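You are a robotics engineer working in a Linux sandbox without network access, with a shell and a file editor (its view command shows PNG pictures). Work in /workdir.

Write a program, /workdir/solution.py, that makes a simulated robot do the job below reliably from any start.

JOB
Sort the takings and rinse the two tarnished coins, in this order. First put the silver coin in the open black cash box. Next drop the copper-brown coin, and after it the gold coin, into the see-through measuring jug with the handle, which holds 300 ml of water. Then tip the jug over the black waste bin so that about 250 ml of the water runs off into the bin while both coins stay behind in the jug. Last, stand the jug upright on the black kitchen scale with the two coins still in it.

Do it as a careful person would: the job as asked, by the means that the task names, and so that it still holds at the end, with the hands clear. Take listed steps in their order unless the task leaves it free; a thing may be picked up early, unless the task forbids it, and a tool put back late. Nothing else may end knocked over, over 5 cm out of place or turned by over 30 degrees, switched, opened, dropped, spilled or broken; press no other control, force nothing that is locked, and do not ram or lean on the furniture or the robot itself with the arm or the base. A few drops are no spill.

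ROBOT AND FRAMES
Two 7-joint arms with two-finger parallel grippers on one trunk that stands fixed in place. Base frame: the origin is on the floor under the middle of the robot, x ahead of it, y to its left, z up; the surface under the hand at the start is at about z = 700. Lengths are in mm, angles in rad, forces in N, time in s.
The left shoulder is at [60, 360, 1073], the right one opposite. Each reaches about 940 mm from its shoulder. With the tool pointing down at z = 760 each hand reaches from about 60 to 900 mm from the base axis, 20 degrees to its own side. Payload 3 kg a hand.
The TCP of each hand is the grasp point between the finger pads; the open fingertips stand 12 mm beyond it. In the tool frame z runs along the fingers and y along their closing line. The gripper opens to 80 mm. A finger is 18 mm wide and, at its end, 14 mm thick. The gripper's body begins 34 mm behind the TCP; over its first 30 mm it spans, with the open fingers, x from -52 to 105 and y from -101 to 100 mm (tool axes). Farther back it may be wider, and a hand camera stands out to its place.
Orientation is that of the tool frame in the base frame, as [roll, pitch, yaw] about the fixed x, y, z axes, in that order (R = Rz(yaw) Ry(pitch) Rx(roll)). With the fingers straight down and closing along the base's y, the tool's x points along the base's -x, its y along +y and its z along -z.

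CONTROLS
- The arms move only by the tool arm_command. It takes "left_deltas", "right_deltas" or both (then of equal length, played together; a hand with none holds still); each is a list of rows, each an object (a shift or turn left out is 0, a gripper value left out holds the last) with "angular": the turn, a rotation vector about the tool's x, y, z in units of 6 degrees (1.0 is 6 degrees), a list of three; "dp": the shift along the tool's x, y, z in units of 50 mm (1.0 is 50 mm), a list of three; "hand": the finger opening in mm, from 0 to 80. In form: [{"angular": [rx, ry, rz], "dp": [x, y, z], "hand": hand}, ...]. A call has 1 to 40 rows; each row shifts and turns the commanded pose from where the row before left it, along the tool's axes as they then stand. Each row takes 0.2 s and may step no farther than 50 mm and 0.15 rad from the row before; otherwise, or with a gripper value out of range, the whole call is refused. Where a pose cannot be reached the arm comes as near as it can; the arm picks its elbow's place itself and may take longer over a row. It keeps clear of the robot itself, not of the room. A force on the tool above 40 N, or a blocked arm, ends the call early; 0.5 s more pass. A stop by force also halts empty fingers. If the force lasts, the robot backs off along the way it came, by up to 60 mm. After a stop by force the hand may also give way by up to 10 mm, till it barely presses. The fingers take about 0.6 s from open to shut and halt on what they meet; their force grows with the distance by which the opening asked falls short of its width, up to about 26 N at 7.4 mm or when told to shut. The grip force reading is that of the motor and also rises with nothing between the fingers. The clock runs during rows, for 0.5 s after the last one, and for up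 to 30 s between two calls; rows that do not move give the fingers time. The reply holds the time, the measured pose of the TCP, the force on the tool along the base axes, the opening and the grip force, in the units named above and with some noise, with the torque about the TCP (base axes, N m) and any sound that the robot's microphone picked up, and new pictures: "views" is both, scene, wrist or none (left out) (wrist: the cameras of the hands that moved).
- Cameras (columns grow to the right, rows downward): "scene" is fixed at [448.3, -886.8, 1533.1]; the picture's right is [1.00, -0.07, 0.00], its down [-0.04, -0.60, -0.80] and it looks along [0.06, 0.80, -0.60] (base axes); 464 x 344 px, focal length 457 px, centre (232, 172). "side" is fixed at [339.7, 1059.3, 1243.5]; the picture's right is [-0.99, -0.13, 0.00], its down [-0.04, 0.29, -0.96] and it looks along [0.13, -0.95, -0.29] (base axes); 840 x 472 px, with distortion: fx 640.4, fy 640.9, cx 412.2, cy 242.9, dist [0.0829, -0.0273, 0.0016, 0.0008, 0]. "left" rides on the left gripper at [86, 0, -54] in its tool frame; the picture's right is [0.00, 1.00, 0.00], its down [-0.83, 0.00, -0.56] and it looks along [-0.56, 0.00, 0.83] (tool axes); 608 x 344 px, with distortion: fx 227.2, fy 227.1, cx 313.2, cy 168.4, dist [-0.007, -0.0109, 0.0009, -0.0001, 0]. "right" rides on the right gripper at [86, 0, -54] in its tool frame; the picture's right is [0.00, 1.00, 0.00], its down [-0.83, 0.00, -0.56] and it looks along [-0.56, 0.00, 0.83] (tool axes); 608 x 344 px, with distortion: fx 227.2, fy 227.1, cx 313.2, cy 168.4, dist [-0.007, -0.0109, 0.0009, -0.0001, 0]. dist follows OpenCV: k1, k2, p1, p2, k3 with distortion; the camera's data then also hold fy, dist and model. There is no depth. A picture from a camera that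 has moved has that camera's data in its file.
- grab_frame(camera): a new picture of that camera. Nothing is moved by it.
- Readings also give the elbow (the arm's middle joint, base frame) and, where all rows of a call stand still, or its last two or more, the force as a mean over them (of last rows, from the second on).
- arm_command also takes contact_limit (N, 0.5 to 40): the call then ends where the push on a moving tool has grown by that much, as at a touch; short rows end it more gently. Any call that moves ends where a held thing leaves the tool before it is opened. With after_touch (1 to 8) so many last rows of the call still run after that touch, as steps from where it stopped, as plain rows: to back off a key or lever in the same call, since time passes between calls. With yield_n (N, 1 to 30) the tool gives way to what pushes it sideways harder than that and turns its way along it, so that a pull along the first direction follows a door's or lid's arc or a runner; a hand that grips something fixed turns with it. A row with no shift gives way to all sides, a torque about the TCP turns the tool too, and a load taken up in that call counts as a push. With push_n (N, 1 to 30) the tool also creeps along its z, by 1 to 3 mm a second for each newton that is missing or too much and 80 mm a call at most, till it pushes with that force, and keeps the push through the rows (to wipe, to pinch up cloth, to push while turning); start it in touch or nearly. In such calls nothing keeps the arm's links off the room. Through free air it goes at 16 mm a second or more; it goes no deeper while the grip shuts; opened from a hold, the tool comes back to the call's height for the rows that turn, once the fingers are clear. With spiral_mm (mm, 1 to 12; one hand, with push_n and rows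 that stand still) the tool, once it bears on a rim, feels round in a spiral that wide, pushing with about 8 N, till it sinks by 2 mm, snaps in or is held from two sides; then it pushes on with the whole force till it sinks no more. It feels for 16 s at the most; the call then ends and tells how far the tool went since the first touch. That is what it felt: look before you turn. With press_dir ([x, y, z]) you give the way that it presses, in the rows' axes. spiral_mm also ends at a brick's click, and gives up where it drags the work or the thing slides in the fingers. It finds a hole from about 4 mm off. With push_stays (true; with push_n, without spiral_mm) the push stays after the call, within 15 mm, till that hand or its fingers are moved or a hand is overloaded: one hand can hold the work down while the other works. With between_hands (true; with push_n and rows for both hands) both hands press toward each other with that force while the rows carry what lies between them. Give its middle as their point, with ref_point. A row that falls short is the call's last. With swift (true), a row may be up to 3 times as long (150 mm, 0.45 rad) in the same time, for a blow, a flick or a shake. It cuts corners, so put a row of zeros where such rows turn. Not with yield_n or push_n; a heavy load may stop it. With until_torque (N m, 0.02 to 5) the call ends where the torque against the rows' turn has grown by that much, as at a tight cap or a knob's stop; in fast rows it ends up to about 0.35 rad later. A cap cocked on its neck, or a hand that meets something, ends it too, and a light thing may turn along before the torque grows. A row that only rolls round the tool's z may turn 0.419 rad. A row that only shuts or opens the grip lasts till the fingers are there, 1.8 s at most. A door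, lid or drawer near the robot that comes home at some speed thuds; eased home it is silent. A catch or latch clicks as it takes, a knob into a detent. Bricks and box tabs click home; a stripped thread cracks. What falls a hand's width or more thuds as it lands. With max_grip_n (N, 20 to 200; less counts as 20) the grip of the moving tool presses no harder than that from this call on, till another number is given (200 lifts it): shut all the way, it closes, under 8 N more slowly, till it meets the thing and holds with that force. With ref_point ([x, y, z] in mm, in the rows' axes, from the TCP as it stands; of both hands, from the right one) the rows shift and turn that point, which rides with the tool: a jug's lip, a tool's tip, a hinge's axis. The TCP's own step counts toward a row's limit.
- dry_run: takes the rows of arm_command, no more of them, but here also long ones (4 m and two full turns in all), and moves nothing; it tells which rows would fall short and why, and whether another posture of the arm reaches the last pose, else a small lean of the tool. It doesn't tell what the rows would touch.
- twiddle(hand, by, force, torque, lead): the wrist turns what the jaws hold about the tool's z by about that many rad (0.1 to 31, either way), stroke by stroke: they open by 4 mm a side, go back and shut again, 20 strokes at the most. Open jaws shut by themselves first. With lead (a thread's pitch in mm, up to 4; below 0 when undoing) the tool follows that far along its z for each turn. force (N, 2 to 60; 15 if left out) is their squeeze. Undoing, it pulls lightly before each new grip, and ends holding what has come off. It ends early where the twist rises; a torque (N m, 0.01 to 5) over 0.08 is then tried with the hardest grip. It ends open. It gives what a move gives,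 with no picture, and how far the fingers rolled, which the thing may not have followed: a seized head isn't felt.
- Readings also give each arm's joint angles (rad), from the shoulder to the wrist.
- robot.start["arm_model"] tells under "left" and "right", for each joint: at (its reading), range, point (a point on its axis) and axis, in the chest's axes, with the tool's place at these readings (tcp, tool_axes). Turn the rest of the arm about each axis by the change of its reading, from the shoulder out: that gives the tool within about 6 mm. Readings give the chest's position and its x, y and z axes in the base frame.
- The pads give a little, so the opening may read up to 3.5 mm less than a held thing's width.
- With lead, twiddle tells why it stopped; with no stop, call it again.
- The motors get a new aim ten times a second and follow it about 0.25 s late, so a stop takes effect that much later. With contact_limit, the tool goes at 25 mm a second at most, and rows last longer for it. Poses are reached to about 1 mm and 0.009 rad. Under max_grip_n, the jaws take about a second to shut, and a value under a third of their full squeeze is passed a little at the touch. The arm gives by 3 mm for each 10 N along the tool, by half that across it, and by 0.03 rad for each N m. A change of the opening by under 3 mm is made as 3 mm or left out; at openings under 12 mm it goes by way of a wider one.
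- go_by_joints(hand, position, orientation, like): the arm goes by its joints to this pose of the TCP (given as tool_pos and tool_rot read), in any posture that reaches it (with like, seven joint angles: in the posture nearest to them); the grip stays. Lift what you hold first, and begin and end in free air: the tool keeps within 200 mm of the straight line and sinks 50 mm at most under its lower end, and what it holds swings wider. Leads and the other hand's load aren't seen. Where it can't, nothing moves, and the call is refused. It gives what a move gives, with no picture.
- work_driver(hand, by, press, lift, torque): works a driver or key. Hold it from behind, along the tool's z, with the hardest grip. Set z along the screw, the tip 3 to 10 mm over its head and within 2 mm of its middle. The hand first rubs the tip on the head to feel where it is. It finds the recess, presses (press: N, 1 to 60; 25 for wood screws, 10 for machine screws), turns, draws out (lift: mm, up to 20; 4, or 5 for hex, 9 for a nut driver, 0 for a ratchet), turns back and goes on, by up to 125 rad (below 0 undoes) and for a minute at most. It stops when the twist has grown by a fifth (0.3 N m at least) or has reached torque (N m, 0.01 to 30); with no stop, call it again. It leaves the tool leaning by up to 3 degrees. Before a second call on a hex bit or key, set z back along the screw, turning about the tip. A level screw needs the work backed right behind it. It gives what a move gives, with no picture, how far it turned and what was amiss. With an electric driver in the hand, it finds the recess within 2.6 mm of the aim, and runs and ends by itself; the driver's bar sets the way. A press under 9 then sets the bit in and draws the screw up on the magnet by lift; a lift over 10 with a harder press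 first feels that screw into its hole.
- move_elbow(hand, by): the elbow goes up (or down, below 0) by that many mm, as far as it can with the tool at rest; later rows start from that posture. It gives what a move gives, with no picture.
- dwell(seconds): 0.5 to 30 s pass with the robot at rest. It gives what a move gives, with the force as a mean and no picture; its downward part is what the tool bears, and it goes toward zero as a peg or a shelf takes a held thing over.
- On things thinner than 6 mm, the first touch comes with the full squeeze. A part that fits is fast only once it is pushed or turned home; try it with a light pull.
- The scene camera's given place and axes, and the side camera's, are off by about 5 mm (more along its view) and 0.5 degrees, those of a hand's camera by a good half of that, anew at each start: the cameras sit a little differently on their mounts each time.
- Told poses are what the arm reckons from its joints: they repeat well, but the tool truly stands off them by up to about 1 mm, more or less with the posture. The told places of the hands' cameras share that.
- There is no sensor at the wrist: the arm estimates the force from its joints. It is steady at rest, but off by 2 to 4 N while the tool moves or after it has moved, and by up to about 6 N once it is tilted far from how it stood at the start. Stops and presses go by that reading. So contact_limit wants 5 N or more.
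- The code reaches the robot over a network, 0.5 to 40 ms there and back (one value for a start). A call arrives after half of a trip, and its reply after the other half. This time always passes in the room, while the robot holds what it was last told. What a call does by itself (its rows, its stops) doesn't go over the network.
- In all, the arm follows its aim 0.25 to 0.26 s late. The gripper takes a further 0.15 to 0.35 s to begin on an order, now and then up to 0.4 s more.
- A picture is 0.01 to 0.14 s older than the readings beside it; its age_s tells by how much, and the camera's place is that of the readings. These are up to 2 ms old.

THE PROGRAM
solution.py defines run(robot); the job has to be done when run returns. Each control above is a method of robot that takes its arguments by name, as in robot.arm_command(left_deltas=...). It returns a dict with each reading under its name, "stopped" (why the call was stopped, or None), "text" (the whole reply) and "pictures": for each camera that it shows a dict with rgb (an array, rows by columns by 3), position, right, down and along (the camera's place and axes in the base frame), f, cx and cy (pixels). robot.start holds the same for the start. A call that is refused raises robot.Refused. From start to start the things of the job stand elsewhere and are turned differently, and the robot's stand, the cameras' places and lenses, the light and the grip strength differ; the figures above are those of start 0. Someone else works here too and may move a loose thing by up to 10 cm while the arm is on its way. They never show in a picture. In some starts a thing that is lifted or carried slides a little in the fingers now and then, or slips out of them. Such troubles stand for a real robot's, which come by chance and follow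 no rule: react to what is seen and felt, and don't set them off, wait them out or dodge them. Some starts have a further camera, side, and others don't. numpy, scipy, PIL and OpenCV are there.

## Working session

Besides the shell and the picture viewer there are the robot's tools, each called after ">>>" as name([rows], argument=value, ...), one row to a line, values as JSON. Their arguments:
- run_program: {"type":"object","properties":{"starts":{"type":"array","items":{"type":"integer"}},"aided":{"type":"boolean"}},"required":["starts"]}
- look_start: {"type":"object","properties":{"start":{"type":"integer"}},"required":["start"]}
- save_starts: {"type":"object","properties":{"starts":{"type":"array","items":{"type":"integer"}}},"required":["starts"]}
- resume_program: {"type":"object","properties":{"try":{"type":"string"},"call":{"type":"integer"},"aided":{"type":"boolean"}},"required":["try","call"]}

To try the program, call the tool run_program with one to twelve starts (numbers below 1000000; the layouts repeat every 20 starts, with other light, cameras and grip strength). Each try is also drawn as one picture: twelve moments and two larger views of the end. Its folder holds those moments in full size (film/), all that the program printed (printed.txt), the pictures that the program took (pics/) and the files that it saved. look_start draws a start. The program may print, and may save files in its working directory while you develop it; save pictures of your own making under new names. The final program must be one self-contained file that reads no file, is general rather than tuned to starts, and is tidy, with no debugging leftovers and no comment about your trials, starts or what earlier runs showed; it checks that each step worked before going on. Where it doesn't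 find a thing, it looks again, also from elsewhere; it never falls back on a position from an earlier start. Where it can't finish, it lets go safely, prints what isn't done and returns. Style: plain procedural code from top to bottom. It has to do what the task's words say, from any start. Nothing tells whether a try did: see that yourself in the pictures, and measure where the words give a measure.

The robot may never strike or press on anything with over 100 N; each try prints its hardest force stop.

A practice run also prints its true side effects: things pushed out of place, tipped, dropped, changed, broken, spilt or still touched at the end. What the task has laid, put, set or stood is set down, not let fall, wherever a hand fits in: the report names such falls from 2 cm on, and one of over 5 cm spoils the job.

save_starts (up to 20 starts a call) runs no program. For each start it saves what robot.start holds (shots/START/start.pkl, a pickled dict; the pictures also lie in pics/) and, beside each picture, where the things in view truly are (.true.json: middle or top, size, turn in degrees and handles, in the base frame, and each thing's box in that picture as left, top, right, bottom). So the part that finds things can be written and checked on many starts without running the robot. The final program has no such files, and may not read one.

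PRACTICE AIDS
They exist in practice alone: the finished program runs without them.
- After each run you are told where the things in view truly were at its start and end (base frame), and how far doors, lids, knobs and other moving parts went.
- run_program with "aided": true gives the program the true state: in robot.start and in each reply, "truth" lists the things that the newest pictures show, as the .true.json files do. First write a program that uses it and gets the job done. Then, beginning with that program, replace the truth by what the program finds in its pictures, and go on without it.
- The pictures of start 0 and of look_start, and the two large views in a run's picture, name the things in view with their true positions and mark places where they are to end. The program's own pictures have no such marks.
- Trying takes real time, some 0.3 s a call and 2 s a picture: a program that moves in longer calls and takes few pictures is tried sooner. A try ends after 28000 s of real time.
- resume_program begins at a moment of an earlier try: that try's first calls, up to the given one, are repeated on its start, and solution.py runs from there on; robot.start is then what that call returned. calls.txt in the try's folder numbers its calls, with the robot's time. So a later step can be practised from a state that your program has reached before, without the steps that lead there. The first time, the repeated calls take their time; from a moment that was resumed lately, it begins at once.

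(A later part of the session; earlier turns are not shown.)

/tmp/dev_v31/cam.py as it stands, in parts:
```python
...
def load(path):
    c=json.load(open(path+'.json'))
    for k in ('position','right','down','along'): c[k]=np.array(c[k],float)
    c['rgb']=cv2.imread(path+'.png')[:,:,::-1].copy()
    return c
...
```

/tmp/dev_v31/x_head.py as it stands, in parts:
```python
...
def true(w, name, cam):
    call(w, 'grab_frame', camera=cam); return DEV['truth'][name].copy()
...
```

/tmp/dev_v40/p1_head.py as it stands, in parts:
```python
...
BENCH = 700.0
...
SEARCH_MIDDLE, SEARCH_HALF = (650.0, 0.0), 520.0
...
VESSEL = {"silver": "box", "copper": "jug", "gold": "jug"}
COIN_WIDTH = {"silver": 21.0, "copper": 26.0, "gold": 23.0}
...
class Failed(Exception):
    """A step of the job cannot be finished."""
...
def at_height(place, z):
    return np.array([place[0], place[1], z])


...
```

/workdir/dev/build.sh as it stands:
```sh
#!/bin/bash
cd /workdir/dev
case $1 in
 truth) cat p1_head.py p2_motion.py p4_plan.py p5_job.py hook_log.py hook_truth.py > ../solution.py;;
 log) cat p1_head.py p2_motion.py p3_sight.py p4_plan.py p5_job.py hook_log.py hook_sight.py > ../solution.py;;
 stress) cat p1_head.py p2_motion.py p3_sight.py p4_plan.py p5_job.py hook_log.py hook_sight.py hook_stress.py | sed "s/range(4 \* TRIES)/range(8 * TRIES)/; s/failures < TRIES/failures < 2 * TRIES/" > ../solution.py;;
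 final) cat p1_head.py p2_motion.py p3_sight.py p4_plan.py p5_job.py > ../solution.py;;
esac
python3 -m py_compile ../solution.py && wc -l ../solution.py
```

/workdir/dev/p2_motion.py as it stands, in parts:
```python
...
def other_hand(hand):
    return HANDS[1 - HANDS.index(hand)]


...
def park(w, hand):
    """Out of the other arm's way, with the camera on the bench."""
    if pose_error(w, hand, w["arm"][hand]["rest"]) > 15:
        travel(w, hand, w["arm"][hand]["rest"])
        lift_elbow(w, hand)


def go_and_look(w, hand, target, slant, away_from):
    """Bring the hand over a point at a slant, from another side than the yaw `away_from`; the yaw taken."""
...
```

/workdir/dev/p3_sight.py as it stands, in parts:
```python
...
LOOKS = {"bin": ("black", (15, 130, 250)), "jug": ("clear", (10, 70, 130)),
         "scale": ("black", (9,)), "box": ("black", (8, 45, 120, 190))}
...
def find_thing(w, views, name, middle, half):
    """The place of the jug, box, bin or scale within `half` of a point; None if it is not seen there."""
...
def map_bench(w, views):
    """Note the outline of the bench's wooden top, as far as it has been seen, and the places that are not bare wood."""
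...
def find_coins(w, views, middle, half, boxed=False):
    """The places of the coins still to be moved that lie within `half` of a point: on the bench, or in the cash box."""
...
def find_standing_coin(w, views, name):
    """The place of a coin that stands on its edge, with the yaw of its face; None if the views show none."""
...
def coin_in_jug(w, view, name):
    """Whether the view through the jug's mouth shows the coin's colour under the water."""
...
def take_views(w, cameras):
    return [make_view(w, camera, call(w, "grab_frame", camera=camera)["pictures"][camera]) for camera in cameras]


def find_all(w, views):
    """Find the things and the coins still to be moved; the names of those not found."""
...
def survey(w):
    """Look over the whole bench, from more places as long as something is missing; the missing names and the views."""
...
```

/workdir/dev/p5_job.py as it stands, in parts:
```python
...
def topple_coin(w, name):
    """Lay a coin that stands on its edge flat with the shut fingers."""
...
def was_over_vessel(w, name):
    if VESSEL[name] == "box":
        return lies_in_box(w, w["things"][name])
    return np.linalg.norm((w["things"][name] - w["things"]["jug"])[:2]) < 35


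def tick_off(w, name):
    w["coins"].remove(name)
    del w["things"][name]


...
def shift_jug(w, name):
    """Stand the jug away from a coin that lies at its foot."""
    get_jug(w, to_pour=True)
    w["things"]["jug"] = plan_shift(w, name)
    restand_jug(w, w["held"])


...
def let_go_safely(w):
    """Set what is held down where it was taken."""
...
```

```bash
cd /workdir/dev; sed -n 420,570p p3_sight.py; cat p4_plan.py
```

```text
    if share > 0.4:
        shift, turn = w["scene_error"]
        w["scene_error"] = shift + axes.T @ (view["position"] - origin), axes.T @ turn


def coin_in_jug(w, view, name):
    """Whether the view through the jug's mouth shows the coin's colour under the water."""
    place = w["things"]["jug"]
    grid = level_grid(place, 44, 1.0, BENCH + 6)
    pixels = project(view, grid)[0]
    mouth = view["free"] & silhouette(view, [ring(57, JUG_HEIGHT)], place_frame(place))
    floor = (np.linalg.norm(grid[..., :2] - place[:2], axis=-1) < 44) & (sample(mouth, pixels) > 0)
    if floor.sum() < 1500:
        return False
    tints = np.diff(np.log(cv2.GaussianBlur(sample(view["rgb"], pixels), None, 1.5) + 12))
    redder, yellower = (np.median(tints[floor], 0) - tints).transpose(2, 0, 1)
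    marks = floor & (redder + yellower > 0.2) & ((yellower > redder) == (name == "gold"))
    depths, labels = ndimage.distance_transform_edt(marks), ndimage.label(ndimage.binary_opening(marks, iterations=3))[0]
    mark = np.argwhere(labels == labels.flat[depths.argmax()])
    return depths.max() > 7 and cv2.minEnclosingCircle(mark)[1] < 18


# ---------------------------------------------------------------- looking

# Where the hands look over the bench from: (x, y toward the hand's own side, z, yaw toward that side, lean).
SURVEY_ROUNDS = (((420, 170, 1200, 0.1, -0.25), (650, 200, 1180, -0.05, -0.22)),
                 ((470, 330, 1150, -0.5, 0.0), (540, 40, 1110, -0.6, -0.1)),
                 ((380, 0, 1110, 0.5, 0.1), (620, 380, 1150, -1.0, -0.1)))


def take_views(w, cameras):
    return [make_view(w, camera, call(w, "grab_frame", camera=camera)["pictures"][camera]) for camera in cameras]


def find_all(w, views):
    """Find the things and the coins still to be moved; the names of those not found."""
    known, w["things"] = w["things"], {}
    for name in LOOKS:
        place = find_thing(w, views, name, SEARCH_MIDDLE, SEARCH_HALF)
        if place is not None:
            w["things"][name] = place
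    missing = [name for name in LOOKS if name not in w["things"]]
    w["things"] = known | w["things"]
    map_bench(w, views)
    coins = find_coins(w, views, SEARCH_MIDDLE, SEARCH_HALF)
    if "silver" in w["coins"] and "silver" in known and "silver" not in coins:
        coins |= find_silver_in_box(w, views)
    w["things"].update(coins)
    return missing + [name for name in w["coins"] if name not in coins]


def survey(w):
    """Look over the whole bench, from more places as long as something is missing; the missing names and the views."""
    for hand in HANDS:
        set_opening(w, hand, 80)
    views = take_views(w, ("scene", *HANDS))
    for poses in SURVEY_ROUNDS:
        for hand, side in zip(HANDS, (1, -1)):
            park(w, other_hand(hand))
            for x, y, z, yaw, lean in poses:
                travel(w, hand, (np.array([x, side * y, z], float), tool_down(side * yaw, lean)))
                views += take_views(w, [hand])
        missing = find_all(w, views)
        if not missing:
            true_up_scene_camera(w, views[0])
            break
    return missing, views


def is_hidden(w, views, name):
    """Whether the fingers and the known things leave too little of a thing in sight to find it."""
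    frame = thing_frame(w, name)
    if name in SHAPES:
        return sum(len(outline(uncovered(w, view, name), SHAPES[name], frame, 4.0)[0]) for view in views) < 60
    rim = frame[0] + ring(COIN_WIDTH[name] / 2, 0)[None]
    return all(sample(uncovered(w, view, "bench")["free"], project(view, rim)[0]).mean() < 0.8 for view in views)


def check_place(w, name, cameras=("scene", *HANDS), close_up=False):
    """Look again for a thing near where it was; how far its place had to be changed (inf: gone from a close-up)."""
    old, views = w["things"][name], take_views(w, cameras)
    if name in COIN_WIDTH:
        place = find_coins(w, views, old, 125, lies_in_box(w, old)).get(name)
    else:
        place = find_thing(w, views, name, old, 110)
    if place is None:
        if is_hidden(w, views, name):
            return 0.0
        if close_up:
            return np.inf
        raise Failed(f"the {name} is not where it was")
    if name in ("bin", "box") and moved_by(old, place) < 15:
        return 0.0
    w["things"][name] = place
    return moved_by(old, place)


def check_grip(w):
    """See how the jug sits in the fingers; False if it has left them."""
    hand, (point, turn) = w["held"]
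    if opening(w, hand) < JUG_GRIP_WIDTH - 6:
        call(w, "dwell", seconds=1)
    if opening(w, hand) < 2:
        base, axes = jug_frame(w)
        w["held"], w["things"]["jug"] = None, at_height(base, bearing(axes[:, 0]))
        move(w, hand, [raised(tool_pose(w, hand), 60)], step=15)
        return False
    point = at_height((JUG_GRIP[0] + (opening(w, hand) - JUG_GRIP_WIDTH) / 2) * heading(bearing(point)), point[2])
    by_wall, views, fits = opening(w, hand) < 30, take_views(w, [hand]), []
    w["held"] = hand, (point, turn)
    (base, axes), (tcp, R) = jug_frame(w), tool_pose(w, hand)
    spreads, pivot = ([2, 2, 8, 0.03, 0.03, 0.2], UP * point[2]) if by_wall else ([2, 0, 5, 0, 0.03, 0], point)
    for twist, sunk in product((0, 0.45, -0.45), (0, 12, 24, 36)) if by_wall else product((0,), (0, 8, 16)):
        guess = base + (point[2] - JUG_GRIP[2] - sunk) * axes[:, 2], axes @ about("z", twist)
        (origin, turned), share, _ = fit_shape(views, FEATURES["jug"], guess, spreads, (12, 8, 5, 3, 1, 0), pivot)
        seat = (tcp - origin) @ turned
        if share > 0.25:
            fits.append((share - abs(seat[2] - (point[2] if by_wall else JUG_GRIP[2])) / 400, (seat, turned.T @ R)))
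    if fits:
        w["held"] = hand, max(fits, key=lambda fit: fit[0])[1]
    return True


def coin_arrived(w, hand, name, released):
    """Look where a coin went from the fingers: True if into its vessel as meant, False if it has to be taken again."""
    spot, vessel = at_height(tool_pose(w, hand)[0], BENCH), VESSEL[name]
    w["things"][name], yaws = at_height(spot, 0), [None, None]
    for look in range(TRIES + 1):
        if look or not released:
            set_opening(w, hand, COIN_OPENING)
            target, slant = (thing_frame(w, vessel)[0], -0.1) if look % 2 else (spot, 0.35)
            yaws[look % 2] = go_and_look(w, hand, target, slant, yaws[look % 2])
        views = take_views(w, [hand])
        boxed = find_silver_in_box(w, views) if vessel == "box" else {}
        place = (boxed or find_coins(w, views, spot, 250)).get(name)
        if place is not None:
            w["things"][name] = place
            return released and name in boxed
        if vessel == "jug" and coin_in_jug(w, views[0], name):
            return True
    if released:
        return True
    raise Failed(f"the {name} coin slipped out of the fingers and is not to be seen")


# ---------------------------------------------------------------- planning

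# How far above the place of release a coin is brought before it is lowered.
HOVER = {"box": 56.0, "jug": 110.0}
# The merit lost by standing the jug down for another grip.
REGRIP_COST = 0.55


def toward_shoulder(w, hand, place):
    return heading(bearing(w["arm"][hand]["shoulder"] - place))


def merits(w, hand, paths, balls, ignore, wanted_gap=25.0):
    return merit(*rate_paths(w, hand, paths, balls, ignore)[1:], wanted_gap)


def best_of(options, values):
    return values.max(), options[np.argmax(values)]


def pinch_pose(point, yaw, lean):
    """The fingertips on the ground at both sides of a coin, which lies by their lowest edge if they lean."""
    slant = abs(lean)
    ahead = 12 * np.sin(slant) - 9 * np.cos(slant) + np.interp(slant, [0, 0.1, 0.17, 0.35], [9, 4.5, 2, 0.3])
    depth = 12 * np.cos(slant) + 9 * np.sin(slant)
    return point + depth * UP - np.sign(lean) * ahead * heading(yaw), tool_down(yaw, lean)


def lean_cost(lean):
    """Fingers that lean far meet a coin with their corners alone, and may squeeze it out."""
    return 1.6 * abs(lean) + 0.75 * (abs(lean) > 0.2)


def press_pose(point, yaw, lean, roll):
    """The shut fingers with their lowest corner on top of a coin."""
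    R = tool_down(yaw, lean) @ about("x", roll)
    corner = np.append(np.clip(-R[2, :2] / 0.1, -1, 1) * (8, 12), 12)
    return point + 2 * UP - R @ corner, R


def release_pose(w, vessel, spot, yaw, lean):
    """The tool with a coin just over the cash box's floor, the hand clear of its rim, or in the mouth of the jug."""
    place = w["things"][vessel]
    pose = pinch_pose(at_height(place, BENCH) + about("z", place[2]) @ [*spot, 0], yaw, lean)
    return raised(pose, 12 if vessel == "box" else JUG_HEIGHT - 24)


def plan_release(w, hand, name):
    """Where and how to let go of a coin, in the cash box not where it has lain before: (merit, (spot, yaw, lean))."""
    vessel = VESSEL[name]
    along = w["things"][vessel][2]
    if vessel == "box":
        spots = [(x, y) for x in (0, -35, 35, -70, 70) for y in (0, -16, -32)]
        options = [(spot, along + yaw, 0) for spot in spots for yaw in turns(12)]
        costs = [np.hypot(spot[0], spot[1] + 20) / 400 + 0.1 * abs(np.cos(yaw - along)) for spot, yaw, _ in options]
    else:
        aside = 10 if name == "gold" else -10
        options = [(aside * heading(yaw - along)[:2], yaw, lean) for yaw in turns(24) for lean in (0, 0.2, -0.2)]
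        costs = [abs(lean) for _, _, lean in options]
    poses = [release_pose(w, vessel, *option) for option in options]
    paths = [[raised(pose, HOVER[vessel]), raised(pose, 30), pose] for pose in poses]
    costs += np.array([moved_by(w["things"][name], at_height(p, 0)) / 1500 for p, _ in poses])
    if vessel == "box":
        costs += [sum(ramp(moved_by(place, at_height(p, 0)), 90, 50) for place in w["lain"]) for p, _ in poses]
    ignore = ("tray",) if vessel == "box" else ("jug",)
    return best_of(options, merits(w, hand, paths, hand_balls(34), ignore) - costs + min(costs))


def coin_merits(w, name, paths, width):
    """For each hand, the merit of each path at a coin; below -9 where it cannot be followed."""
    ratings = [rate_paths(w, hand, paths, hand_balls(width), (name,))[1:] for hand in HANDS]
    return np.array([merit(ease, gap, 18.0) - 9 * ((gap < 0) | (ease < -0.1)) for ease, gap in ratings])


def plan_pinch(w, name, misses):
    """How to take a coin with the most room, in a hand that reaches its vessel: (merit, hand, (yaw, lean)).

    Each miss, a (hand, yaw), lowers the merit of all ways, and most of those like it.
    """
    options = list(product(turns(48), (0, 0.1, -0.1, 0.17, -0.17, 0.26, -0.26, 0.38, -0.38)))
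    poses = [pinch_pose(thing_frame(w, name)[0], *option) for option in options]
    paths = [[backed_off(pose, back) for back in (130, 80, 35, 0)] for pose in poses]
    values = coin_merits(w, name, paths, COIN_OPENING) - [lean_cost(lean) for _, lean in options]
    for hand, missed_yaw in misses:
        values -= 0.2
        values[HANDS.index(hand)] -= [0.05 * (1 + np.cos(yaw - missed_yaw)) for yaw, _ in options]
    side = np.argmax(values.max(1) + [0.5 * plan_release(w, hand, name)[0] for hand in HANDS])
    value, slant = best_of(options, values[side])
    return value, HANDS[side], slant


def plan_slide(w, name, least):
    """How to slide a coin to where its pinch has more than the least merit: (hand, (yaw, lean, roll), goal) or None."""
    start = thing_frame(w, name)[0]
    goals = level_grid(start, 100, 20, start[2]).reshape(-1, 3)
    room = things_distance(w, np.linspace(start, goals, 15) + UP, (name,))
    goals = [goal for goal, gap in zip(goals, room.min(0))
             if gap > min(12, room[0, 0] - 1) and inside_bench(w, goal) > 25 and moved_by(start, goal) > 10]
    if not goals:
        return None
    slants = list(product(w["things"]["box"][2] + turns(12), (0, 0.17, -0.17)))
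    paths = [[pinch_pose(goal, *slant)] for goal in goals for slant in slants]
    values = coin_merits(w, name, paths, COIN_OPENING).reshape(2, len(goals), -1)
    values -= [lean_cost(lean) for _, lean in slants]
    releases = np.array([0.5 * plan_release(w, hand, name)[0] for hand in HANDS])
    values = (values.max(2).T + releases - releases.max()).max(1)
    values = np.where(values > least, values, -9) - [moved_by(start, goal) / 400 for goal in goals]

    slants = product(w["things"]["box"][2] + turns(12), (0, 0.25, -0.25, 0.5, -0.5, -0.75), (0, 0.28, -0.28))
    options = list(product(np.argsort(-values)[:6], slants))
    poses = [press_pose(start, *slant) for _, slant in options]
    stages = (0, 130), (0, 40), *((share, 0) for share in np.linspace(0, 1, 6)), (0.75, 33), (0.5, 65)
    paths = [[backed_off((p + share * (goals[i] - start), R), back) for share, back in stages]
             for (p, R), (i, _) in zip(poses, options)]
    totals = coin_merits(w, name, paths, 0) + [values[i] - 0.4 * np.hypot(*slant[1:]) for i, slant in options]
    side = np.argmax(totals.max(1))
    total, (i, slant) = best_of(options, totals[side])
    return (HANDS[side], slant, goals[i]) if total > -9 else None


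def plan_topple(w, name):
    """How to brush a coin that stands on its edge over, toward free bench: (merit, hand, path)."""
    place = w["things"][name]
    point, face = at_height(place, BENCH + COIN_WIDTH[name] / 2), heading(place[2])
    options = list(product((face, -face), place[2] + turns(12), (0, 0.25, -0.25, 0.5, -0.5)))
    paths = [[backed_off(press_pose(point + ahead * way, yaw, lean, 0), back)
              for ahead, back in ((-28, 130), (-28, 40), (-28, 0), (6, 0), (-10, 40), (-28, 130))]
             for way, yaw, lean in options]
    rooms = [min(things_distance(w, point + 15 * way, (name,)), inside_bench(w, point + 15 * way), 60)
             for way, _, _ in options]
    values = coin_merits(w, name, paths, 0) + np.array(rooms) / 60 - [0.4 * abs(lean) for _, _, lean in options]
    side = np.argmax(values.max(1))
    value, path = best_of(paths, values[side])
    return value, HANDS[side], path


def holding(grip, base, turn):
    """The tool's pose that puts the jug's base and axes there; a grip is the tool's pose in the jug's frame."""
    return base + turn @ grip[0], turn @ grip[1]


def pour_frame(w, hand, way, tilt):
    """The jug's base and axes at a tilt: its foot above the bin's rim, its lip over the bin once water can run."""
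    yaw, short = way
    turn = about("z", yaw) @ about("y", -tilt)
    short *= 1 + 3.0 * max(0.0, 1 - tilt / np.radians(50))
    height = BENCH + BIN_HEIGHT + 29 + max(0.0, -(turn @ ([-50, 0, 0] - JUG_LIP))[2])
    lip = at_height(w["things"]["bin"], height) + short * toward_shoulder(w, hand, w["things"]["bin"])
    return lip + 10 * heading(yaw) - turn @ JUG_LIP, turn


def plan_pour(w, hand, grip):
    """How to tip the jug over the bin: (merit, (the handle's yaw, the stream's way short of the middle))."""
    options = [(yaw, short) for yaw in turns(24) for short in (0, 20, 40, 55, 68, 80)]
    tilts = np.radians([0, 25, 50, 60, 70, 80])
    paths = [[holding(grip, *pour_frame(w, hand, way, tilt)) for tilt in tilts] for way in options]
    costs = [(short / 100) ** 2 for _, short in options]
    return best_of(options, merits(w, hand, paths, hand_balls(50, grip), ("jug",), 20.0) - costs)


def standing_merits(w, hand, grip, stands):
    """The merit of taking or leaving the jug at each (base, yaw)."""
    poses = [holding(grip, base, about("z", yaw)) for base, yaw in stands]
    paths = [[raised(pose, 70), pose, backed_off(pose, 70)] for pose in poses]
    return merits(w, hand, paths, hand_balls(JUG_OPENING), ("jug",))


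def plan_weighing(w, hand, grip):
    """How to stand the jug on the scale: (merit, (base, yaw))."""
    pan = at_height(w["things"]["scale"], BENCH + SCALE_HEIGHT)
    stands = [(pan + short * toward_shoulder(w, hand, pan), yaw) for yaw in turns(36) for short in (0, 8, 16)]
    costs = [(np.linalg.norm(base - pan) / 30) ** 2 for base, _ in stands]
    return best_of(stands, standing_merits(w, hand, grip, stands) - costs)


def plan_grips(w, to_pour):
    """Each way to hold the jug, one finger inside the rim and one outside the handle, with its merit for the rest."""
    plans = []
    for hand in HANDS:
        for lean in (0, 0.09, 0.17, 0.24):
            for side in (1, -1):
                grip = JUG_GRIP, about("y", lean) @ tool_down(side * np.pi / 2)
                value = plan_weighing(w, hand, grip)[0]
                if to_pour:
                    value = max(value, -REGRIP_COST) + plan_pour(w, hand, grip)[0]
                plans.append((value - 1.5 * lean, hand, grip))
    return sorted(plans, key=lambda plan: -plan[0])


def plan_shift(w, name):
    """A free place for the jug a little way off, where it is no longer in the way of this coin."""
    places = w["things"]["jug"] + np.vstack([ring(60, 0), ring(100, 0)])
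    room = np.min([things_distance(w, places * [1, 1, 0] + UP * (BENCH + z), ("jug", name)) for z in (1, 140)], 0)
    from_coin = np.linalg.norm((places - w["things"][name])[:, :2], axis=1)
    values = np.minimum(room, 90) + np.minimum(from_coin, 150) / 2
    values += [min(inside_bench(w, place), 90) - moved_by(w["things"]["jug"], place) / 5 for place in places]
    return places[np.argmax(values)]


def plan_restand(w, held, wanted):
    """How to stand the jug back on the bench so that another grip can take it: (merit, (base, yaw))."""
    stands = [(thing_frame(w, "jug")[0], w["things"]["jug"][2] + yaw) for yaw in turns(36)]
    costs = [0.05 * abs(wrap(yaw - w["things"]["jug"][2])) for _, yaw in stands]
    return best_of(stands, standing_merits(w, *held, stands) + standing_merits(w, *wanted, stands) - costs)
```

```bash
cd /workdir/dev; cat p5_job.py; echo ------; cat mkres.sh; echo -----; cat hook_log.py hook_sight.py hook_stress.py
```

```text
# ---------------------------------------------------------------- the coins

def holds_coin(w, hand, name):
    return -6.0 < opening(w, hand) - COIN_WIDTH[name] < 0.4 and w["now"][hand + "_grasp_force"] > 8


def touch_coin(w, hand, name, width, aim, slant):
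    """Bring the fingers down at a coin, looking on the way, till they touch; their pose, or None to try afresh."""
    park(w, other_hand(hand))
    set_opening(w, hand, width)
    pose = aim(thing_frame(w, name)[0], *slant)
    if not travel(w, hand, backed_off(pose, 130)):
        return None
    if check_place(w, "jug") > 12 and np.linalg.norm(w["things"]["jug"][:2] - pose[0][:2]) < 260:
        return None
    for back, leeway in ((130, 12), (28, 6) if width else (80, 6)):
        if not reach(w, hand, [backed_off(pose, back)], step=25) or check_place(w, name, [hand], back < 130) > leeway:
            break
        pose = aim(thing_frame(w, name)[0], *slant)
    else:
        reach(w, hand, [raised(pose, 7)], step=8, within=0.7)
        if touch_down(w, hand, raised(pose, -7)) and tool_pose(w, hand)[0][2] < pose[0][2] + 3.5:
            return pose
    move(w, hand, [backed_off(pose, 130)], step=25)
    return None


def slide_coin(w, name, hand, slant, goal):
    """Draw a coin to a free spot with the tip of the shut fingers."""
    pose = touch_coin(w, hand, name, 0, press_pose, slant)
    if pose:
        p, R = raised(tool_pose(w, hand), -2)
        move(w, hand, [(p, R), (p + goal - thing_frame(w, name)[0], R)], step=4)
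        w["things"][name] = at_height(w["things"][name] + tool_pose(w, hand)[0] - p, 0)
        move(w, hand, [raised(tool_pose(w, hand), 8), backed_off(pose, 130)], step=15)


def topple_coin(w, name):
    """Lay a coin that stands on its edge flat with the shut fingers."""
    value, hand, path = plan_topple(w, name)
    park(w, other_hand(hand))
    set_opening(w, hand, 0)
    if value > -8 and travel(w, hand, path[0]) and reach(w, hand, path[1:2], step=25):
        move(w, hand, path[2:4], step=5, contact_limit=8)
        move(w, hand, path[4:], step=15)


def pick_up_coin(w, name, hand, slant):
    """Pinch the coin by its edge and lift it; False if it is to be tried afresh."""
    pose = touch_coin(w, hand, name, COIN_OPENING, pinch_pose, slant)
    if pose is None:
        return False
    set_opening(w, hand, 0)
    if holds_coin(w, hand, name):
        move(w, hand, [backed_off(pose, 12)], step=4)
    if holds_coin(w, hand, name):
        w["coin"] = hand, name, pose
        move(w, hand, [backed_off(pose, 45)], step=15)
        return True
    set_opening(w, hand, COIN_OPENING)
    move(w, hand, [backed_off(pose, 130)], step=25)
    return False


def fall_risk(w, vessel):
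    """A cost for ways on which a coin that slipped would fall far, off the bench or into the wrong vessel."""
    traps = [(w["things"][trap][:2], radius)
             for trap, radius in (("jug", 105), ("bin", 150), ("box", 130)) if trap != vessel]

    def risk(points):
        by_edge = [max(0, 60 - inside_bench(w, p)) for p in points]
        over = [np.mean(np.linalg.norm(points[:, :2] - middle, axis=1) < radius) for middle, radius in traps]
        return np.mean(by_edge) / 150 + 1.5 * sum(over) + np.mean(points[:, 2] - BENCH) / 800
    return risk


def before_box(w, path):
    """How many poses of a path come before the cash box's tray."""
    origin, axes = thing_frame(w, "box")
    near = [solid_distance("box", (at_height(p, BENCH + 20) - origin) @ axes) < 25 for p, _ in path]
    return max(near.index(True), 1)


def deliver_coin(w, hand, name):
    """Lay the held coin in the cash box or drop it into the jug; False if it left the fingers before."""
    vessel = VESSEL[name]
    for _ in range(TRIES):
        if not holds_coin(w, hand, name):
            return False
        way = plan_release(w, hand, name)[1]
        hover = raised(release_pose(w, vessel, *way), HOVER[vessel])
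        path = route(w, hand, hover, hand_balls(25), (name, "tray"), BENCH + 80, fall_risk(w, vessel))
        if path is None:
            raise Failed(f"there is no clear way to the {vessel}")
        halt = before_box(w, path) if vessel == "box" else len(path)
        arrived = reach(w, hand, path[:halt], step=30, within=5)
        if not arrived or check_place(w, vessel) > 14:
            continue
        pose = release_pose(w, vessel, *way)
        arrived = holds_coin(w, hand, name) and move(w, hand, [*path[halt:], raised(pose, 28)], step=25)
        arrived = arrived and move(w, hand, [pose], step=5, contact_limit=10)
        if not holds_coin(w, hand, name) and pose_error(w, hand, pose) > 8:
            return False
        arrived = arrived or not holds_coin(w, hand, name)
        if arrived:
            set_opening(w, hand, COIN_WIDTH[name] + 11)
            call(w, "dwell", seconds=0.5)
        move(w, hand, [(at_height(tool_pose(w, hand)[0], pose[0][2] + 110), tool_pose(w, hand)[1])], step=20)
        if arrived:
            return True
    raise Failed(f"the {name} coin could not be brought to the {vessel}")


def move_coin(w, name):
    """Take a coin to its vessel; one that slips is taken again from where it lands."""
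    if name not in w["coins"]:
        return
    w["lain"].append(w["things"][name])
    misses = []
    for _ in range(4 * TRIES):
        value, hand, slant = plan_pinch(w, name, misses)
        slide = plan_slide(w, name, value + 0.15) if value < -1.15 else None
        if slide:
            slide_coin(w, name, *slide)
            misses = []
        elif value < -1.8 and np.linalg.norm((w["things"]["jug"] - w["things"][name])[:2]) < 130:
            shift_jug(w, name)
            misses = []
        elif value < -9:
            break
        elif pick_up_coin(w, name, hand, slant):
            released = deliver_coin(w, hand, name)
            w["coin"], misses = None, []
            if coin_arrived(w, hand, name, released):
                return tick_off(w, name)
            w["lain"].append(w["things"][name])
        else:
            misses.append((hand, slant[0]))
    if VESSEL[name] != "box" or not lies_in_box(w, w["things"][name]):
        raise Failed(f"the {name} coin could not be picked up")
    print(f"The {name} coin fell into the cash box and could not be laid down anew.")
    tick_off(w, name)


def was_over_vessel(w, name):
    if VESSEL[name] == "box":
        return lies_in_box(w, w["things"][name])
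    return np.linalg.norm((w["things"][name] - w["things"]["jug"])[:2]) < 35


def tick_off(w, name):
    w["coins"].remove(name)
    del w["things"][name]


# ---------------------------------------------------------------- the jug

def jug_frame(w):
    """The base and axes of the jug in the hand."""
    hand, (p, R) = w["held"]
    tcp, axes = tool_pose(w, hand)
    return tcp - axes @ R.T @ p, axes @ R.T


def jug_has_slid(w):
    return np.linalg.norm(w["held"][1][0] - JUG_GRIP) > 7.5


def take_jug(w, hand, grip):
    """Grip the jug where it stands and lift it; False if it is to be tried afresh."""
    park(w, other_hand(hand))
    set_opening(w, hand, JUG_OPENING)
    pose = holding(grip, *thing_frame(w, "jug"))
    if not travel(w, hand, backed_off(pose, 130)):
        return False
    for back, leeway in ((130, 15), (62, 8)):
        if not reach(w, hand, [backed_off(pose, back)], step=25) or check_place(w, "jug", [hand], back < 130) > leeway:
            return False
        pose = holding(grip, *thing_frame(w, "jug"))
    reach(w, hand, [backed_off(pose, 58)], step=10, within=1.0)
    if move(w, hand, [pose], step=5, contact_limit=8) and pose_error(w, hand, pose) < 5:
        set_opening(w, hand, 0)
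        if abs(opening(w, hand) - JUG_GRIP_WIDTH) < 6:
            w["held"] = hand, grip
            if move(w, hand, [raised(pose, 12)], step=3):
                move(w, hand, [raised(pose, 45)], step=10)
            return check_grip(w)
        set_opening(w, hand, JUG_OPENING)
    move(w, hand, [backed_off(pose, 130)], step=15)
    return False


def carry_jug(w, base, yaw):
    """Bring the held jug upright to a place in the air, high over the bench if the way is long."""
    hand, grip = w["held"]
    lowest = BENCH + JUG_GRIP[2] + 100 if np.linalg.norm((jug_frame(w)[0] - base)[:2]) > 30 else 0.0
    path = route(w, hand, holding(grip, base, about("z", yaw)), hand_balls(50, grip), ("jug",), lowest)
    if path is None:
        raise Failed("there is no clear way for the jug")
    arrived = reach(w, hand, path, step=35, turn=0.12, within=4)
    if not check_grip(w):
        raise Failed("the jug slipped out of the fingers")
    return arrived


def stand_jug(w, base, yaw):
    """Lower the jug from above this place till it stands, let go and draw the fingers out."""
    hand, grip = w["held"]
    pose = holding(grip, base, about("z", yaw))
    move(w, hand, [raised(pose, 15)], step=5, turn=0.05, contact_limit=10)
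    lowest = raised(pose, -12 - max(0, grip[0][2] - JUG_GRIP[2]))
    stands = touch_down(w, hand, lowest) and tool_pose(w, hand)[0][2] < pose[0][2] + 13
    if not stands and opening(w, hand) > 2:
        move(w, hand, [raised(pose, 45)], step=12)
        check_grip(w)
        return False
    if stands:
        width = opening(w, hand)
        set_opening(w, hand, width + 6)
        set_opening(w, hand, min(width + 28, JUG_OPENING) if width > 30 else 22)
    w["held"], w["things"]["jug"] = None, at_height(base, yaw)
    pose = tool_pose(w, hand)
    move(w, hand, [backed_off(pose, 62), raised(backed_off(pose, 70), 60)], step=12)
    return True


def restand_jug(w, wanted):
    """Stand the held jug back on the bench: as it hangs, or turned to suit another grip wanted next."""
    base, yaw = plan_restand(w, w["held"], wanted)[1]
    for _ in range(TRIES):
        if (carry_jug(w, base + 45 * UP, yaw) and stand_jug(w, base, yaw)) or not w["held"]:
            return
    raise Failed("the jug could not be stood back on the bench")


def get_jug(w, to_pour):
    """End with the jug in a grip that suits what is left to do, by way of another grip if need be."""
    for _ in range(2 * TRIES):
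        plans = plan_grips(w, to_pour)
        if w["held"]:
            restand_jug(w, plans[0][1:])
        stand = [(thing_frame(w, "jug")[0], w["things"]["jug"][2])]
        taking = np.array([standing_merits(w, hand, grip, stand)[0] for _, hand, grip in plans])
        totals = taking + [value for value, _, _ in plans]
        if totals.max() < plans[0][0] + taking.max() - 2 * REGRIP_COST:
            take_jug(w, *plans[np.argmax(taking)][1:])
        elif take_jug(w, *plans[np.argmax(totals)][1:]):
            return
    raise Failed("the jug could not be picked up")


def shift_jug(w, name):
    """Stand the jug away from a coin that lies at its foot."""
    get_jug(w, to_pour=True)
    w["things"]["jug"] = plan_shift(w, name)
    restand_jug(w, w["held"])


def jug_tilt(w):
    return np.arcsin(jug_frame(w)[1][2, 0])


def tip_jug(w, way, tilt, turn):
    """Turn the jug about its lip to this tilt."""
    hand, grip = w["held"]
    tilts = np.linspace(jug_tilt(w), tilt, 12)[1:]
    return reach(w, hand, [holding(grip, *pour_frame(w, hand, way, t)) for t in tilts], step=20, turn=turn, within=1.0)


def bring_over_bin(w):
    """End with the jug well seated in the fingers and tipped over the bin, short of pouring; the way it is tipped."""
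    for spare in reversed(range(TRIES + 1)):
        if not w["held"] or spare > 2 and jug_has_slid(w):
            get_jug(w, to_pour=True)
        if spare > 2 and jug_has_slid(w):
            continue
        hand = w["held"][0]
        way, cameras = plan_pour(w, *w["held"])[1], ("scene", other_hand(hand))
        if not carry_jug(w, pour_frame(w, hand, way, 0.0)[0], way[0]) or spare > 2 and jug_has_slid(w):
            continue
        if check_place(w, "bin", cameras) == 0:
            if tip_jug(w, way, np.radians(46), 0.06) and check_place(w, "bin", cameras) == 0:
                return way
            if check_grip(w):
                tip_jug(w, way, 0.0, 0.07)
    raise Failed("the jug could not be brought over the bin")


def pour_off(w):
    way = bring_over_bin(w)
    final = np.radians(np.interp(WATER_ML - POUR_ML, KEPT_ML, KEPT_TILT))
    for tilt in (np.radians(62), np.radians(72), final, final):
        if not check_grip(w):
            raise Failed("the jug slipped out of the fingers")
        if jug_tilt(w) < tilt - 0.012:
            tip_jug(w, way, tilt, 0.015)
    call(w, "dwell", seconds=4)
    poured = WATER_ML - np.interp(-np.degrees(jug_tilt(w)), -np.array(KEPT_TILT), KEPT_ML)
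    tip_jug(w, way, np.radians(50), 0.05)
    tip_jug(w, way, 0.0, 0.08)
    if poured < POUR_ML - 25:
        raise Failed(f"only about {poured:.0f} ml ran off")


def weigh_jug(w):
    for _ in range(TRIES):
        if not w["held"] or plan_weighing(w, *w["held"])[0] < -0.9:
            get_jug(w, to_pour=False)
        hand = w["held"][0]
        base, yaw = plan_weighing(w, *w["held"])[1]
        pan = w["things"]["scale"].copy()
        if not carry_jug(w, base + 60 * UP, yaw):
            continue
        if check_place(w, "scale") < 15 and stand_jug(w, base + at_height(w["things"]["scale"] - pan, 0), yaw):
            check_place(w, "jug", [hand])
            if np.linalg.norm(w["things"]["jug"][:2] - w["things"]["scale"][:2]) < 30:
                return
    raise Failed("the jug could not be stood on the middle of the scale")


# ---------------------------------------------------------------- the job

def take_stock(w):
    """Find all that the job still needs; a lost coin that stands on its edge is laid flat for the next search."""
    missing, views = survey(w)
    for name in [name for name in w["coins"] if name in missing and name in w["things"]]:
        place = find_standing_coin(w, views, name)
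        if place is not None:
            w["things"][name] = place
            topple_coin(w, name)
            raise Failed(f"the {name} coin stood on its edge")
        if was_over_vessel(w, name):
            print(f"The {name} coin slipped over the {VESSEL[name]} and is nowhere else: it is taken to be in there.")
            tick_off(w, name)
            missing.remove(name)
    if missing:
        raise Failed("these were not found: " + ", ".join(missing))


def let_go_safely(w):
    """Set what is held down where it was taken."""
    if w["held"]:
        restand_jug(w, w["held"])
    if w["coin"] and holds_coin(w, *w["coin"][:2]):
        hand, name, pose = w["coin"]
        if not (travel(w, hand, backed_off(pose, 130)) and reach(w, hand, [backed_off(pose, 12)], step=20)):
            raise Failed(f"the {name} coin could not be laid back")
        touch_down(w, hand, raised(pose, -7))
        set_opening(w, hand, COIN_OPENING)
        move(w, hand, [backed_off(pose, 130)], step=25)
    w["coin"] = None


def run(robot):
    w = {"robot": robot, "now": dict(robot.start), "arm": {hand: read_arm(robot.start, hand) for hand in HANDS},
         "pad_errors": {hand: [] for hand in HANDS}, "scene_error": (np.zeros(3), np.eye(3)),
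         "bench": np.zeros((0, 2)), "clutter": KDTree(np.zeros((0, 3))),
         "things": {}, "coins": list(COIN_WIDTH), "lain": [], "held": None, "coin": None}
    steps = [("the silver coin into the cash box", move_coin, ("silver",)),
             ("the copper coin into the jug", move_coin, ("copper",)),
             ("the gold coin into the jug", move_coin, ("gold",)),
             ("pouring the water off", pour_off, ()),
             ("the jug onto the scale", weigh_jug, ())]
    failures = 0
    while steps and failures < TRIES:
        try:
            let_go_safely(w)
            take_stock(w)
            while steps:
                _, step, arguments = steps[0]
                step(w, *arguments)
                print("Done:", steps.pop(0)[0])
                failures = 0
        except (Failed, robot.Refused) as reason:
            print(f"Held up: {reason}.")
            failures += 1
    if steps:
        print("Not done:", "; ".join(name for name, _, _ in steps))
    try:
        let_go_safely(w)
        for hand in sorted(HANDS, key=lambda hand: -pose_error(w, hand, w["arm"][hand]["rest"])):
            park(w, hand)
    except (Failed, robot.Refused) as reason:
        print(f"The hands are not clear: {reason}.")
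------
#!/bin/bash
# mkres.sh "python code run on w before the first survey" [nsteps to skip] [last step]
cd /workdir/dev; ./build.sh log
cat >> ../solution.py <<EOF

_survey = survey
def survey(w):
    if not DEV.get('began'):
        DEV['began'] = 1
        steps = inspect.stack(0)[2].frame.f_locals['steps']
        steps[:] = steps[${2:-0}:${3:-5}]
        $1
    return _survey(w)
_slide_coin = slide_coin
def slide_coin(w, name, hand, slant, goal):
    T('  SLIDE', name, hand, slant, w['things'][name], goal); _slide_coin(w, name, hand, slant, goal); T('  SLID to', w['things'][name])
EOF
-----


# ======================= DEV LOGGING
import pickle
DEV = {'truth': {}, 'raw': {}, 'log': [], 'txt': open('trace.txt', 'w'), 'n': 0}
def T(*a):
    print(*a, file=DEV['txt'], flush=True)
def note_truth(reply, w):
    tr = reply.get('truth')
    if not tr: return
    tr = tr['things'] if isinstance(tr, dict) else tr
    for t in tr:
        n = t['name']; yaw = np.radians(t.get('yaw', 0)); k = None
        if n == 'coin':
            k = {21: 'silver', 26: 'copper', 23: 'gold'}[int(round(max(t['size'][:2])))]; v = np.array([*t['centre'][:2], 0.])
        elif n == 'measuring jug':
            k = 'jug'; v = np.array([t['centre'][0] - 14.2 * np.cos(yaw), t['centre'][1] - 14.2 * np.sin(yaw), yaw])
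        elif n == 'waste bin': k = 'bin'; v = np.array([*t['centre'][:2], 0.])
        elif n == 'cash box': k = 'box'; v = np.array([*t['centre'][:2], yaw])
        elif n == 'kitchen scale pan': k = 'scale'; v = np.array([*t['top'][:2], yaw])
        if k:
            old = DEV['truth'].get(k)
            if old is not None and np.linalg.norm(old[:2] - v[:2]) > 2.5:
                T('   TRUTH', k, 'moved', np.round(old[:2]), '->', np.round(v[:2]), t.get('centre'), t.get('yaw'), t.get('tilt'))
            DEV['truth'][k] = v; DEV['raw'][k] = dict(t, when=w['now']['time_s'])
_call = call
def call(w, control, **arguments):
    reply = _call(w, control, **arguments)
    note_truth(reply, w); DEV['n'] += 1
    if control != 'grab_frame':
        import inspect
        who = '<'.join(f.function for f in inspect.stack(0)[1:5])
        h = arguments.get('hand') or next((k[:-7] for k in arguments if k.endswith('_deltas')), None)
        n = w['now']
        if h: T(DEV['n'], n['time_s'], who, h, len(arguments.get(h + '_deltas', [])), n[h + '_tool_pos'], n[h + '_tool_rot'], 'F', n[h + '_ft_force'], 'w', n[h + '_grip_width'], 'q', np.round(n[h + '_joint angles'], 2).tolist(), reply['stopped'] or '', [l for l in reply['text'].split('\n') if 'sound' in l.lower()] or '')
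    return reply
def log_look(w, tag, hand, name, pictures, result=None):
    pics = {c: dict(p, rgb=cv2.imencode('.png', p['rgb'])[1]) for c, p in pictures.items()}
    now = {k: v for k, v in w['now'].items() if k not in ('pictures', 'text', 'truth')}
    state = {k: v for k, v in w.items() if k not in ('robot', 'now')}
    with open('looks.pkl', 'ab') as f:
        pickle.dump(dict(tag=tag, hand=hand, name=name, pictures=pics, now=now, state=state, truth=DEV['truth'], raw=DEV['raw'], result=result), f)


# ======================= DEV SIGHT HOOKS
import inspect
def take_views(w, cameras):
    pics = {c: call(w, 'grab_frame', camera=c)['pictures'][c] for c in cameras}
    fr = inspect.stack(0)[1].frame
    log_look(w, fr.f_code.co_name, fr.f_locals.get('hand') or inspect.stack(0)[2].frame.f_locals.get('hand'), fr.f_locals.get('name'), pics)
    return [make_view(w, c, p) for c, p in pics.items()]
def err(w, n):
    t = DEV['truth'].get(n)
    if t is None or n not in w['things']: return n + '?'
    p = w['things'][n]; e = np.linalg.norm(p[:2] - t[:2]); y = 0 if n in COIN_WIDTH or n == 'bin' else np.degrees(wrap(p[2] - t[2]))
    return '%s e%.1f y%.0f%s' % (n, e, y, ' BAD' if e > 15 or abs(y) > 10 else '')
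_find_all, _check_place, _check_grip, _coin_arrived = find_all, check_place, check_grip, coin_arrived
def find_all(w, views):
    r = _find_all(w, views); T('  SURVEY missing', r, [err(w, n) for n in w['things']], {n: np.round(p, 2).tolist() for n, p in w['things'].items()}); return r
def check_place(w, name, *a):
    r = _check_place(w, name, *a); T('  check', name, round(r, 1), err(w, name)); return r
def check_grip(w):
    r = _check_grip(w); t = DEV['raw'].get('jug')
    if r:
        base, axes = jug_frame(w)
        T('  grip', np.round(w['held'][1][0] - JUG_GRIP, 1), 'centre', np.round(base + axes @ [14.2, 0, 72.5]), 'yaw %.0f tilt %.1f' % (np.degrees(bearing(axes[:, 0])), np.degrees(np.arccos(min(1, axes[2, 2])))), 'true', t and (t['centre'], t['yaw'], t['tilt']))
    else: T('  grip LOST')
    return r
def coin_arrived(w, hand, name, released):
    n0 = DEV['n']; r = _coin_arrived(w, hand, name, released); t = DEV['raw'].get(name)
    T('  arrived', name, 'released', released, '->', r, 'calls', DEV['n'] - n0, t and t['centre'], '' if r else err(w, name)); return r
_plan_pinch = plan_pinch
def plan_pinch(w, name, misses):
    r = _plan_pinch(w, name, misses); T('  PINCH', name, np.round(w['things'][name]), round(r[0], 2), r[1], np.round(r[2], 2)); return r
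_find_standing_coin, _plan_topple = find_standing_coin, plan_topple
def find_standing_coin(w, views, name):
    r = _find_standing_coin(w, views, name); T('  STANDING', name, r, DEV['raw'].get(name)); return r
def plan_topple(w, name):
    r = _plan_topple(w, name); T('  TOPPLE', round(r[0], 2), r[1], np.round(r[2][2][0]), np.round(r[2][3][0])); return r


# ======================= DEV STRESS: forced drops
_slide_coin = slide_coin
def slide_coin(w, name, hand, slant, goal):
    T('  SLIDE', name, hand, np.round(slant, 2), np.round(w['things'][name]), np.round(goal)); _slide_coin(w, name, hand, slant, goal)
_shift_jug = shift_jug
def shift_jug(w, name):
    T('  SHIFT jug'); _shift_jug(w, name)
_deliver_coin = deliver_coin
DEV['drops'] = {c: ['flat', 'edge', 'flat'] for c in COIN_WIDTH}
def deliver_coin(w, hand, name):
    if not DEV['drops'][name] or not holds_coin(w, hand, name):
        return _deliver_coin(w, hand, name)
    if 'rng' not in DEV: DEV['rng'] = np.random.default_rng(int(w['robot'].start['pictures']['scene']['rgb'].sum()))
    rng = DEV['rng']; kind = DEV['drops'][name].pop(0)
    home = DEV.setdefault('home' + name, at_height(w['things'][name], BENCH)); goal = at_height(w['things'][VESSEL[name]], BENCH)
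    lean0 = np.arcsin(w['coin'][2][1][2, 0]) * -1
    for _ in range(12):
        for _ in range(3000):
            p = home + rng.random() * (goal - home) + [*rng.normal(0, 55, 2), 0]
            d = min(things_distance(w, p + UP, (name,)), inside_bench(w, p))
            if kind == 'edge' and 45 < d or kind == 'flat' and 15 < d < 15 + rng.exponential(20): break
        lean = lean0 - np.pi / 2 if kind == 'edge' else lean0
        opts = [(p + UP * h, tool_down(y, lean)) for y in turns(24) for h in ((50, 65, 80) if kind == 'edge' else (25, 50, 80, 110, 140))]
        _, ease, gap = rate_paths(w, hand, [[raised(o, 60), o] for o in opts], hand_balls(40), (name,))
        val = np.array([-(o[0][2] - BENCH) / 200 for o in opts]) + np.minimum(ease, 0.3) - 9 * ((gap < 12) | (ease < 0.1))
        if val.max() < -8: continue
        pose = opts[val.argmax()]
        path = route(w, hand, pose, hand_balls(30), (name,), BENCH + 100)
        if path is None: continue
        if reach(w, hand, path, step=30, within=1.5):
            call(w, 'dwell', seconds=0.6); set_opening(w, hand, COIN_WIDTH[name] + 11); call(w, 'dwell', seconds=1.5)
            T('  DROP', name, kind, np.round(p), 'gap', round(float(d)), 'from', round(pose[0][2] - BENCH))
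            move(w, hand, [raised(pose, 100)], step=25)
            if kind == 'edge': move(w, hand, [(raised(pose, 220)[0], tool_down(tool_yaw(pose[1])))], step=25)
        return False
    return _deliver_coin(w, hand, name)
_run = run
def run(robot):
    _run(robot)
```

```bash
cd /workdir/dev; python3 - <<'EOF'
import re
s=open('p3_sight.py').read()
old=s[s.index("    depths, labels = ndimage.distance_transform_edt(marks)"):s.index("# ---------------------------------------------------------------- looking")]
new='''    depths = ndimage.distance_transform_edt(marks)
    labels = ndimage.label(ndimage.binary_opening(marks, iterations=3))[0]
    mark = np.int32(np.argwhere(labels == labels.flat[depths.argmax()]))
    return depths.max() > 7 and cv2.minEnclosingCircle(mark)[1] < 18


'''
s=s.replace(old,new)
old=s[s.index("def find_all(w, views):"):s.index("    map_bench(w, views)\n    coins = find_coins(w, views, SEARCH_MIDDLE")]
new='''def find_all(w, views):
    """Find the things, then near their last places those still missing, then the coins; the names not found."""
    known, w["things"], missing = w["things"], {}, []
    for name in LOOKS:
        place = find_thing(w, views, name, SEARCH_MIDDLE, SEARCH_HALF)
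        if place is None:
            missing.append(name)
        else:
            w["things"][name] = place
    w["things"] = known | w["things"]
    for name in [name for name in missing if name in known]:
        place = find_thing(w, views, name, known[name], 150)
        if place is not None:
            w["things"][name] = place
            missing.remove(name)
'''
s=s.replace(old,new)
s=s.replace('''    if released:
        return True
    raise Failed(f"the {name} coin slipped out of the fingers and is not to be seen")''','''    raise Failed(f"the {name} coin has left the fingers and is not to be seen")''')
open('p3_sight.py','w').write(s)

s=open('p5_job.py').read()
old=s[s.index("def take_stock(w):"):s.index("def let_go_safely(w):")]
new='''def trace_coin(w, views, name):
    """Whether a lost coin is in its vessel; if it stands on its edge or the jug may hide it, that is put right."""
    place, jug = find_standing_coin(w, views, name), w["things"]["jug"]
    if place is not None:
        w["things"][name] = place
        topple_coin(w, name)
        return False
    if VESSEL[name] == "jug":
        hand = "left" if jug[1] > 0 else "right"
        park(w, other_hand(hand))
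        go_and_look(w, hand, at_height(jug, BENCH), -0.1, None)
        if coin_in_jug(w, take_views(w, [hand])[0], name):
            return True
    if name not in w["traced"] and np.linalg.norm((w["things"][name] - jug)[:2]) < 130:
        w["traced"].append(name)
        shift_jug(w, name)
        w["things"][name] = at_height(w["things"][name] + w["things"]["jug"] - jug, 0)
        return False
    if not was_over_vessel(w, name):
        return False
    print(f"The {name} coin was let go over the {VESSEL[name]} and is nowhere else: it is taken to be in there.")
    return True


def take_stock(w):
    """Find all that the job still needs."""
    missing, views = survey(w)
    if not LOOKS.keys() & missing:
        for name in [name for name in missing if name in w["things"]]:
            if trace_coin(w, views, name):
                tick_off(w, name)
                missing.remove(name)
    if missing:
        raise Failed("these were not found: " + ", ".join(missing))


'''
s=s.replace(old,new)
s=s.replace('''"things": {}, "coins": list(COIN_WIDTH), "lain": [], "held": None, "coin": None}''','''"things": {}, "coins": list(COIN_WIDTH), "lain": [], "traced": [], "held": None, "coin": None}''')
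open('p5_job.py','w').write(s)
EOF
./build.sh final; awk 'length>120' p?_*.py; ls /workdir; ls /workdir/runs 2>/dev/null | tail -20
```

```text
1626 ../solution.py
__pycache__
dev
pics
runs
shots
solution.py
start0
v
039_start202
039_start204
039_start205
039_start206
039_start207
040_start132
040_start133
040_start134
040_start135
040_start136
040_start137
040_start138
040_start139
040_start140
040_start141
040_start142
040_start143
041_start141
042_start137
043_start141
```

```bash
cd /workdir/runs/040_start143; ls; cat printed.txt; sed -n 150,200p calls.txt | cut -c1-260
```

```text
calls.txt
film
film.png
pics
printed.txt
solution.py
Done: the silver coin into the cash box
Done: the copper coin into the jug
Done: the gold coin into the jug
Done: pouring the water off
Held up: the jug slipped out of the fingers.
Held up: these were not found: jug.
Held up: these were not found: jug.
Held up: these were not found: jug.
Not done: the jug onto the scale
150 220.8 s grab_frame
151 220.8 s grab_frame
152 220.9 s grab_frame
153 224.3 s arm_command
154 225.0 s arm_command
155 225.0 s grab_frame
156 225.0 s grab_frame
157 225.1 s grab_frame
158 229.7 s arm_command
159 229.7 s grab_frame
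160 233.0 s arm_command
161 233.0 s grab_frame
162 235.2 s arm_command
163 235.2 s grab_frame
164 239.8 s dwell
165 242.5 s arm_command
166 245.6 s arm_command
167 251.0 s arm_command
168 252.6 s dwell
169 254.3 s arm_command
170 256.0 s arm_command
171 257.3 s arm_command
172 257.3 s grab_frame
173 257.3 s grab_frame
174 257.4 s grab_frame
175 261.5 s arm_command
176 261.5 s grab_frame
177 263.9 s arm_command
178 263.9 s grab_frame
179 267.1 s arm_command
180 270.3 s arm_command
181 270.3 s grab_frame
182 272.5 s arm_command
183 272.5 s grab_frame
184 283.5 s arm_command
185 286.0 s arm_command
186 286.0 s grab_frame
187 288.7 s arm_command
188 288.7 s grab_frame
189 292.3 s arm_command
190 294.6 s arm_command
191 294.6 s grab_frame
192 297.3 s arm_command
193 297.3 s grab_frame
194 311.2 s arm_command
195 315.2 s arm_command
196 315.2 s grab_frame
197 316.9 s move_elbow
198 320.2 s arm_command
199 320.2 s grab_frame
200 322.4 s arm_command
```

>>> save_starts(starts=[143])

```text
shots/143: start.pkl, pics/000_scene.true.json, pics/000_right.true.json, pics/000_left.true.json, pics/000_side.true.json
```

```bash
cd /workdir; python3 - <<'EOF'
import json
for c in ('scene','side'):
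    d=json.load(open(f'shots/143/pics/000_{c}.true.json'))
    th=d['things'] if isinstance(d,dict) else d
    for t in th: print(c,{k:v for k,v in t.items() if k in('name','centre','top','yaw','size')})
EOF
```

```text
scene {'name': 'coin', 'centre': [461.0, 153.0, 701.0], 'size': [21.0, 21.0, 2.0], 'yaw': -164.0}
scene {'name': 'cash box', 'centre': [570.0, -250.0, 726.0], 'size': [250.0, 168.0, 53.0], 'yaw': -46.0}
scene {'name': 'coin', 'centre': [392.0, 81.0, 701.0], 'size': [26.0, 26.0, 2.0], 'yaw': 65.0}
scene {'name': 'measuring jug', 'centre': [594.0, 114.0, 772.0], 'size': [173.0, 120.0, 145.0], 'yaw': 46.0}
scene {'name': 'coin', 'centre': [640.0, 350.0, 701.0], 'size': [23.0, 23.0, 2.0], 'yaw': -135.0}
scene {'name': 'waste bin', 'centre': [856.0, 417.0, 835.0], 'size': [240.0, 240.0, 270.0], 'yaw': -135.0}
scene {'name': 'kitchen scale pan', 'top': [854.0, 37.0, 718.0], 'size': [146.0, 140.0], 'yaw': -135.0}
side {'name': 'coin', 'centre': [461.0, 153.0, 701.0], 'size': [21.0, 21.0, 2.0], 'yaw': -164.0}
side {'name': 'cash box', 'centre': [570.0, -250.0, 726.0], 'size': [250.0, 168.0, 53.0], 'yaw': -46.0}
side {'name': 'coin', 'centre': [392.0, 81.0, 701.0], 'size': [26.0, 26.0, 2.0], 'yaw': 65.0}
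side {'name': 'measuring jug', 'centre': [594.0, 114.0, 772.0], 'size': [173.0, 120.0, 145.0], 'yaw': 46.0}
side {'name': 'coin', 'centre': [640.0, 350.0, 701.0], 'size': [23.0, 23.0, 2.0], 'yaw': -135.0}
side {'name': 'waste bin', 'centre': [856.0, 417.0, 835.0], 'size': [240.0, 240.0, 270.0], 'yaw': -135.0}
side {'name': 'kitchen scale pan', 'top': [854.0, 37.0, 718.0], 'size': [146.0, 140.0], 'yaw': -135.0}
```

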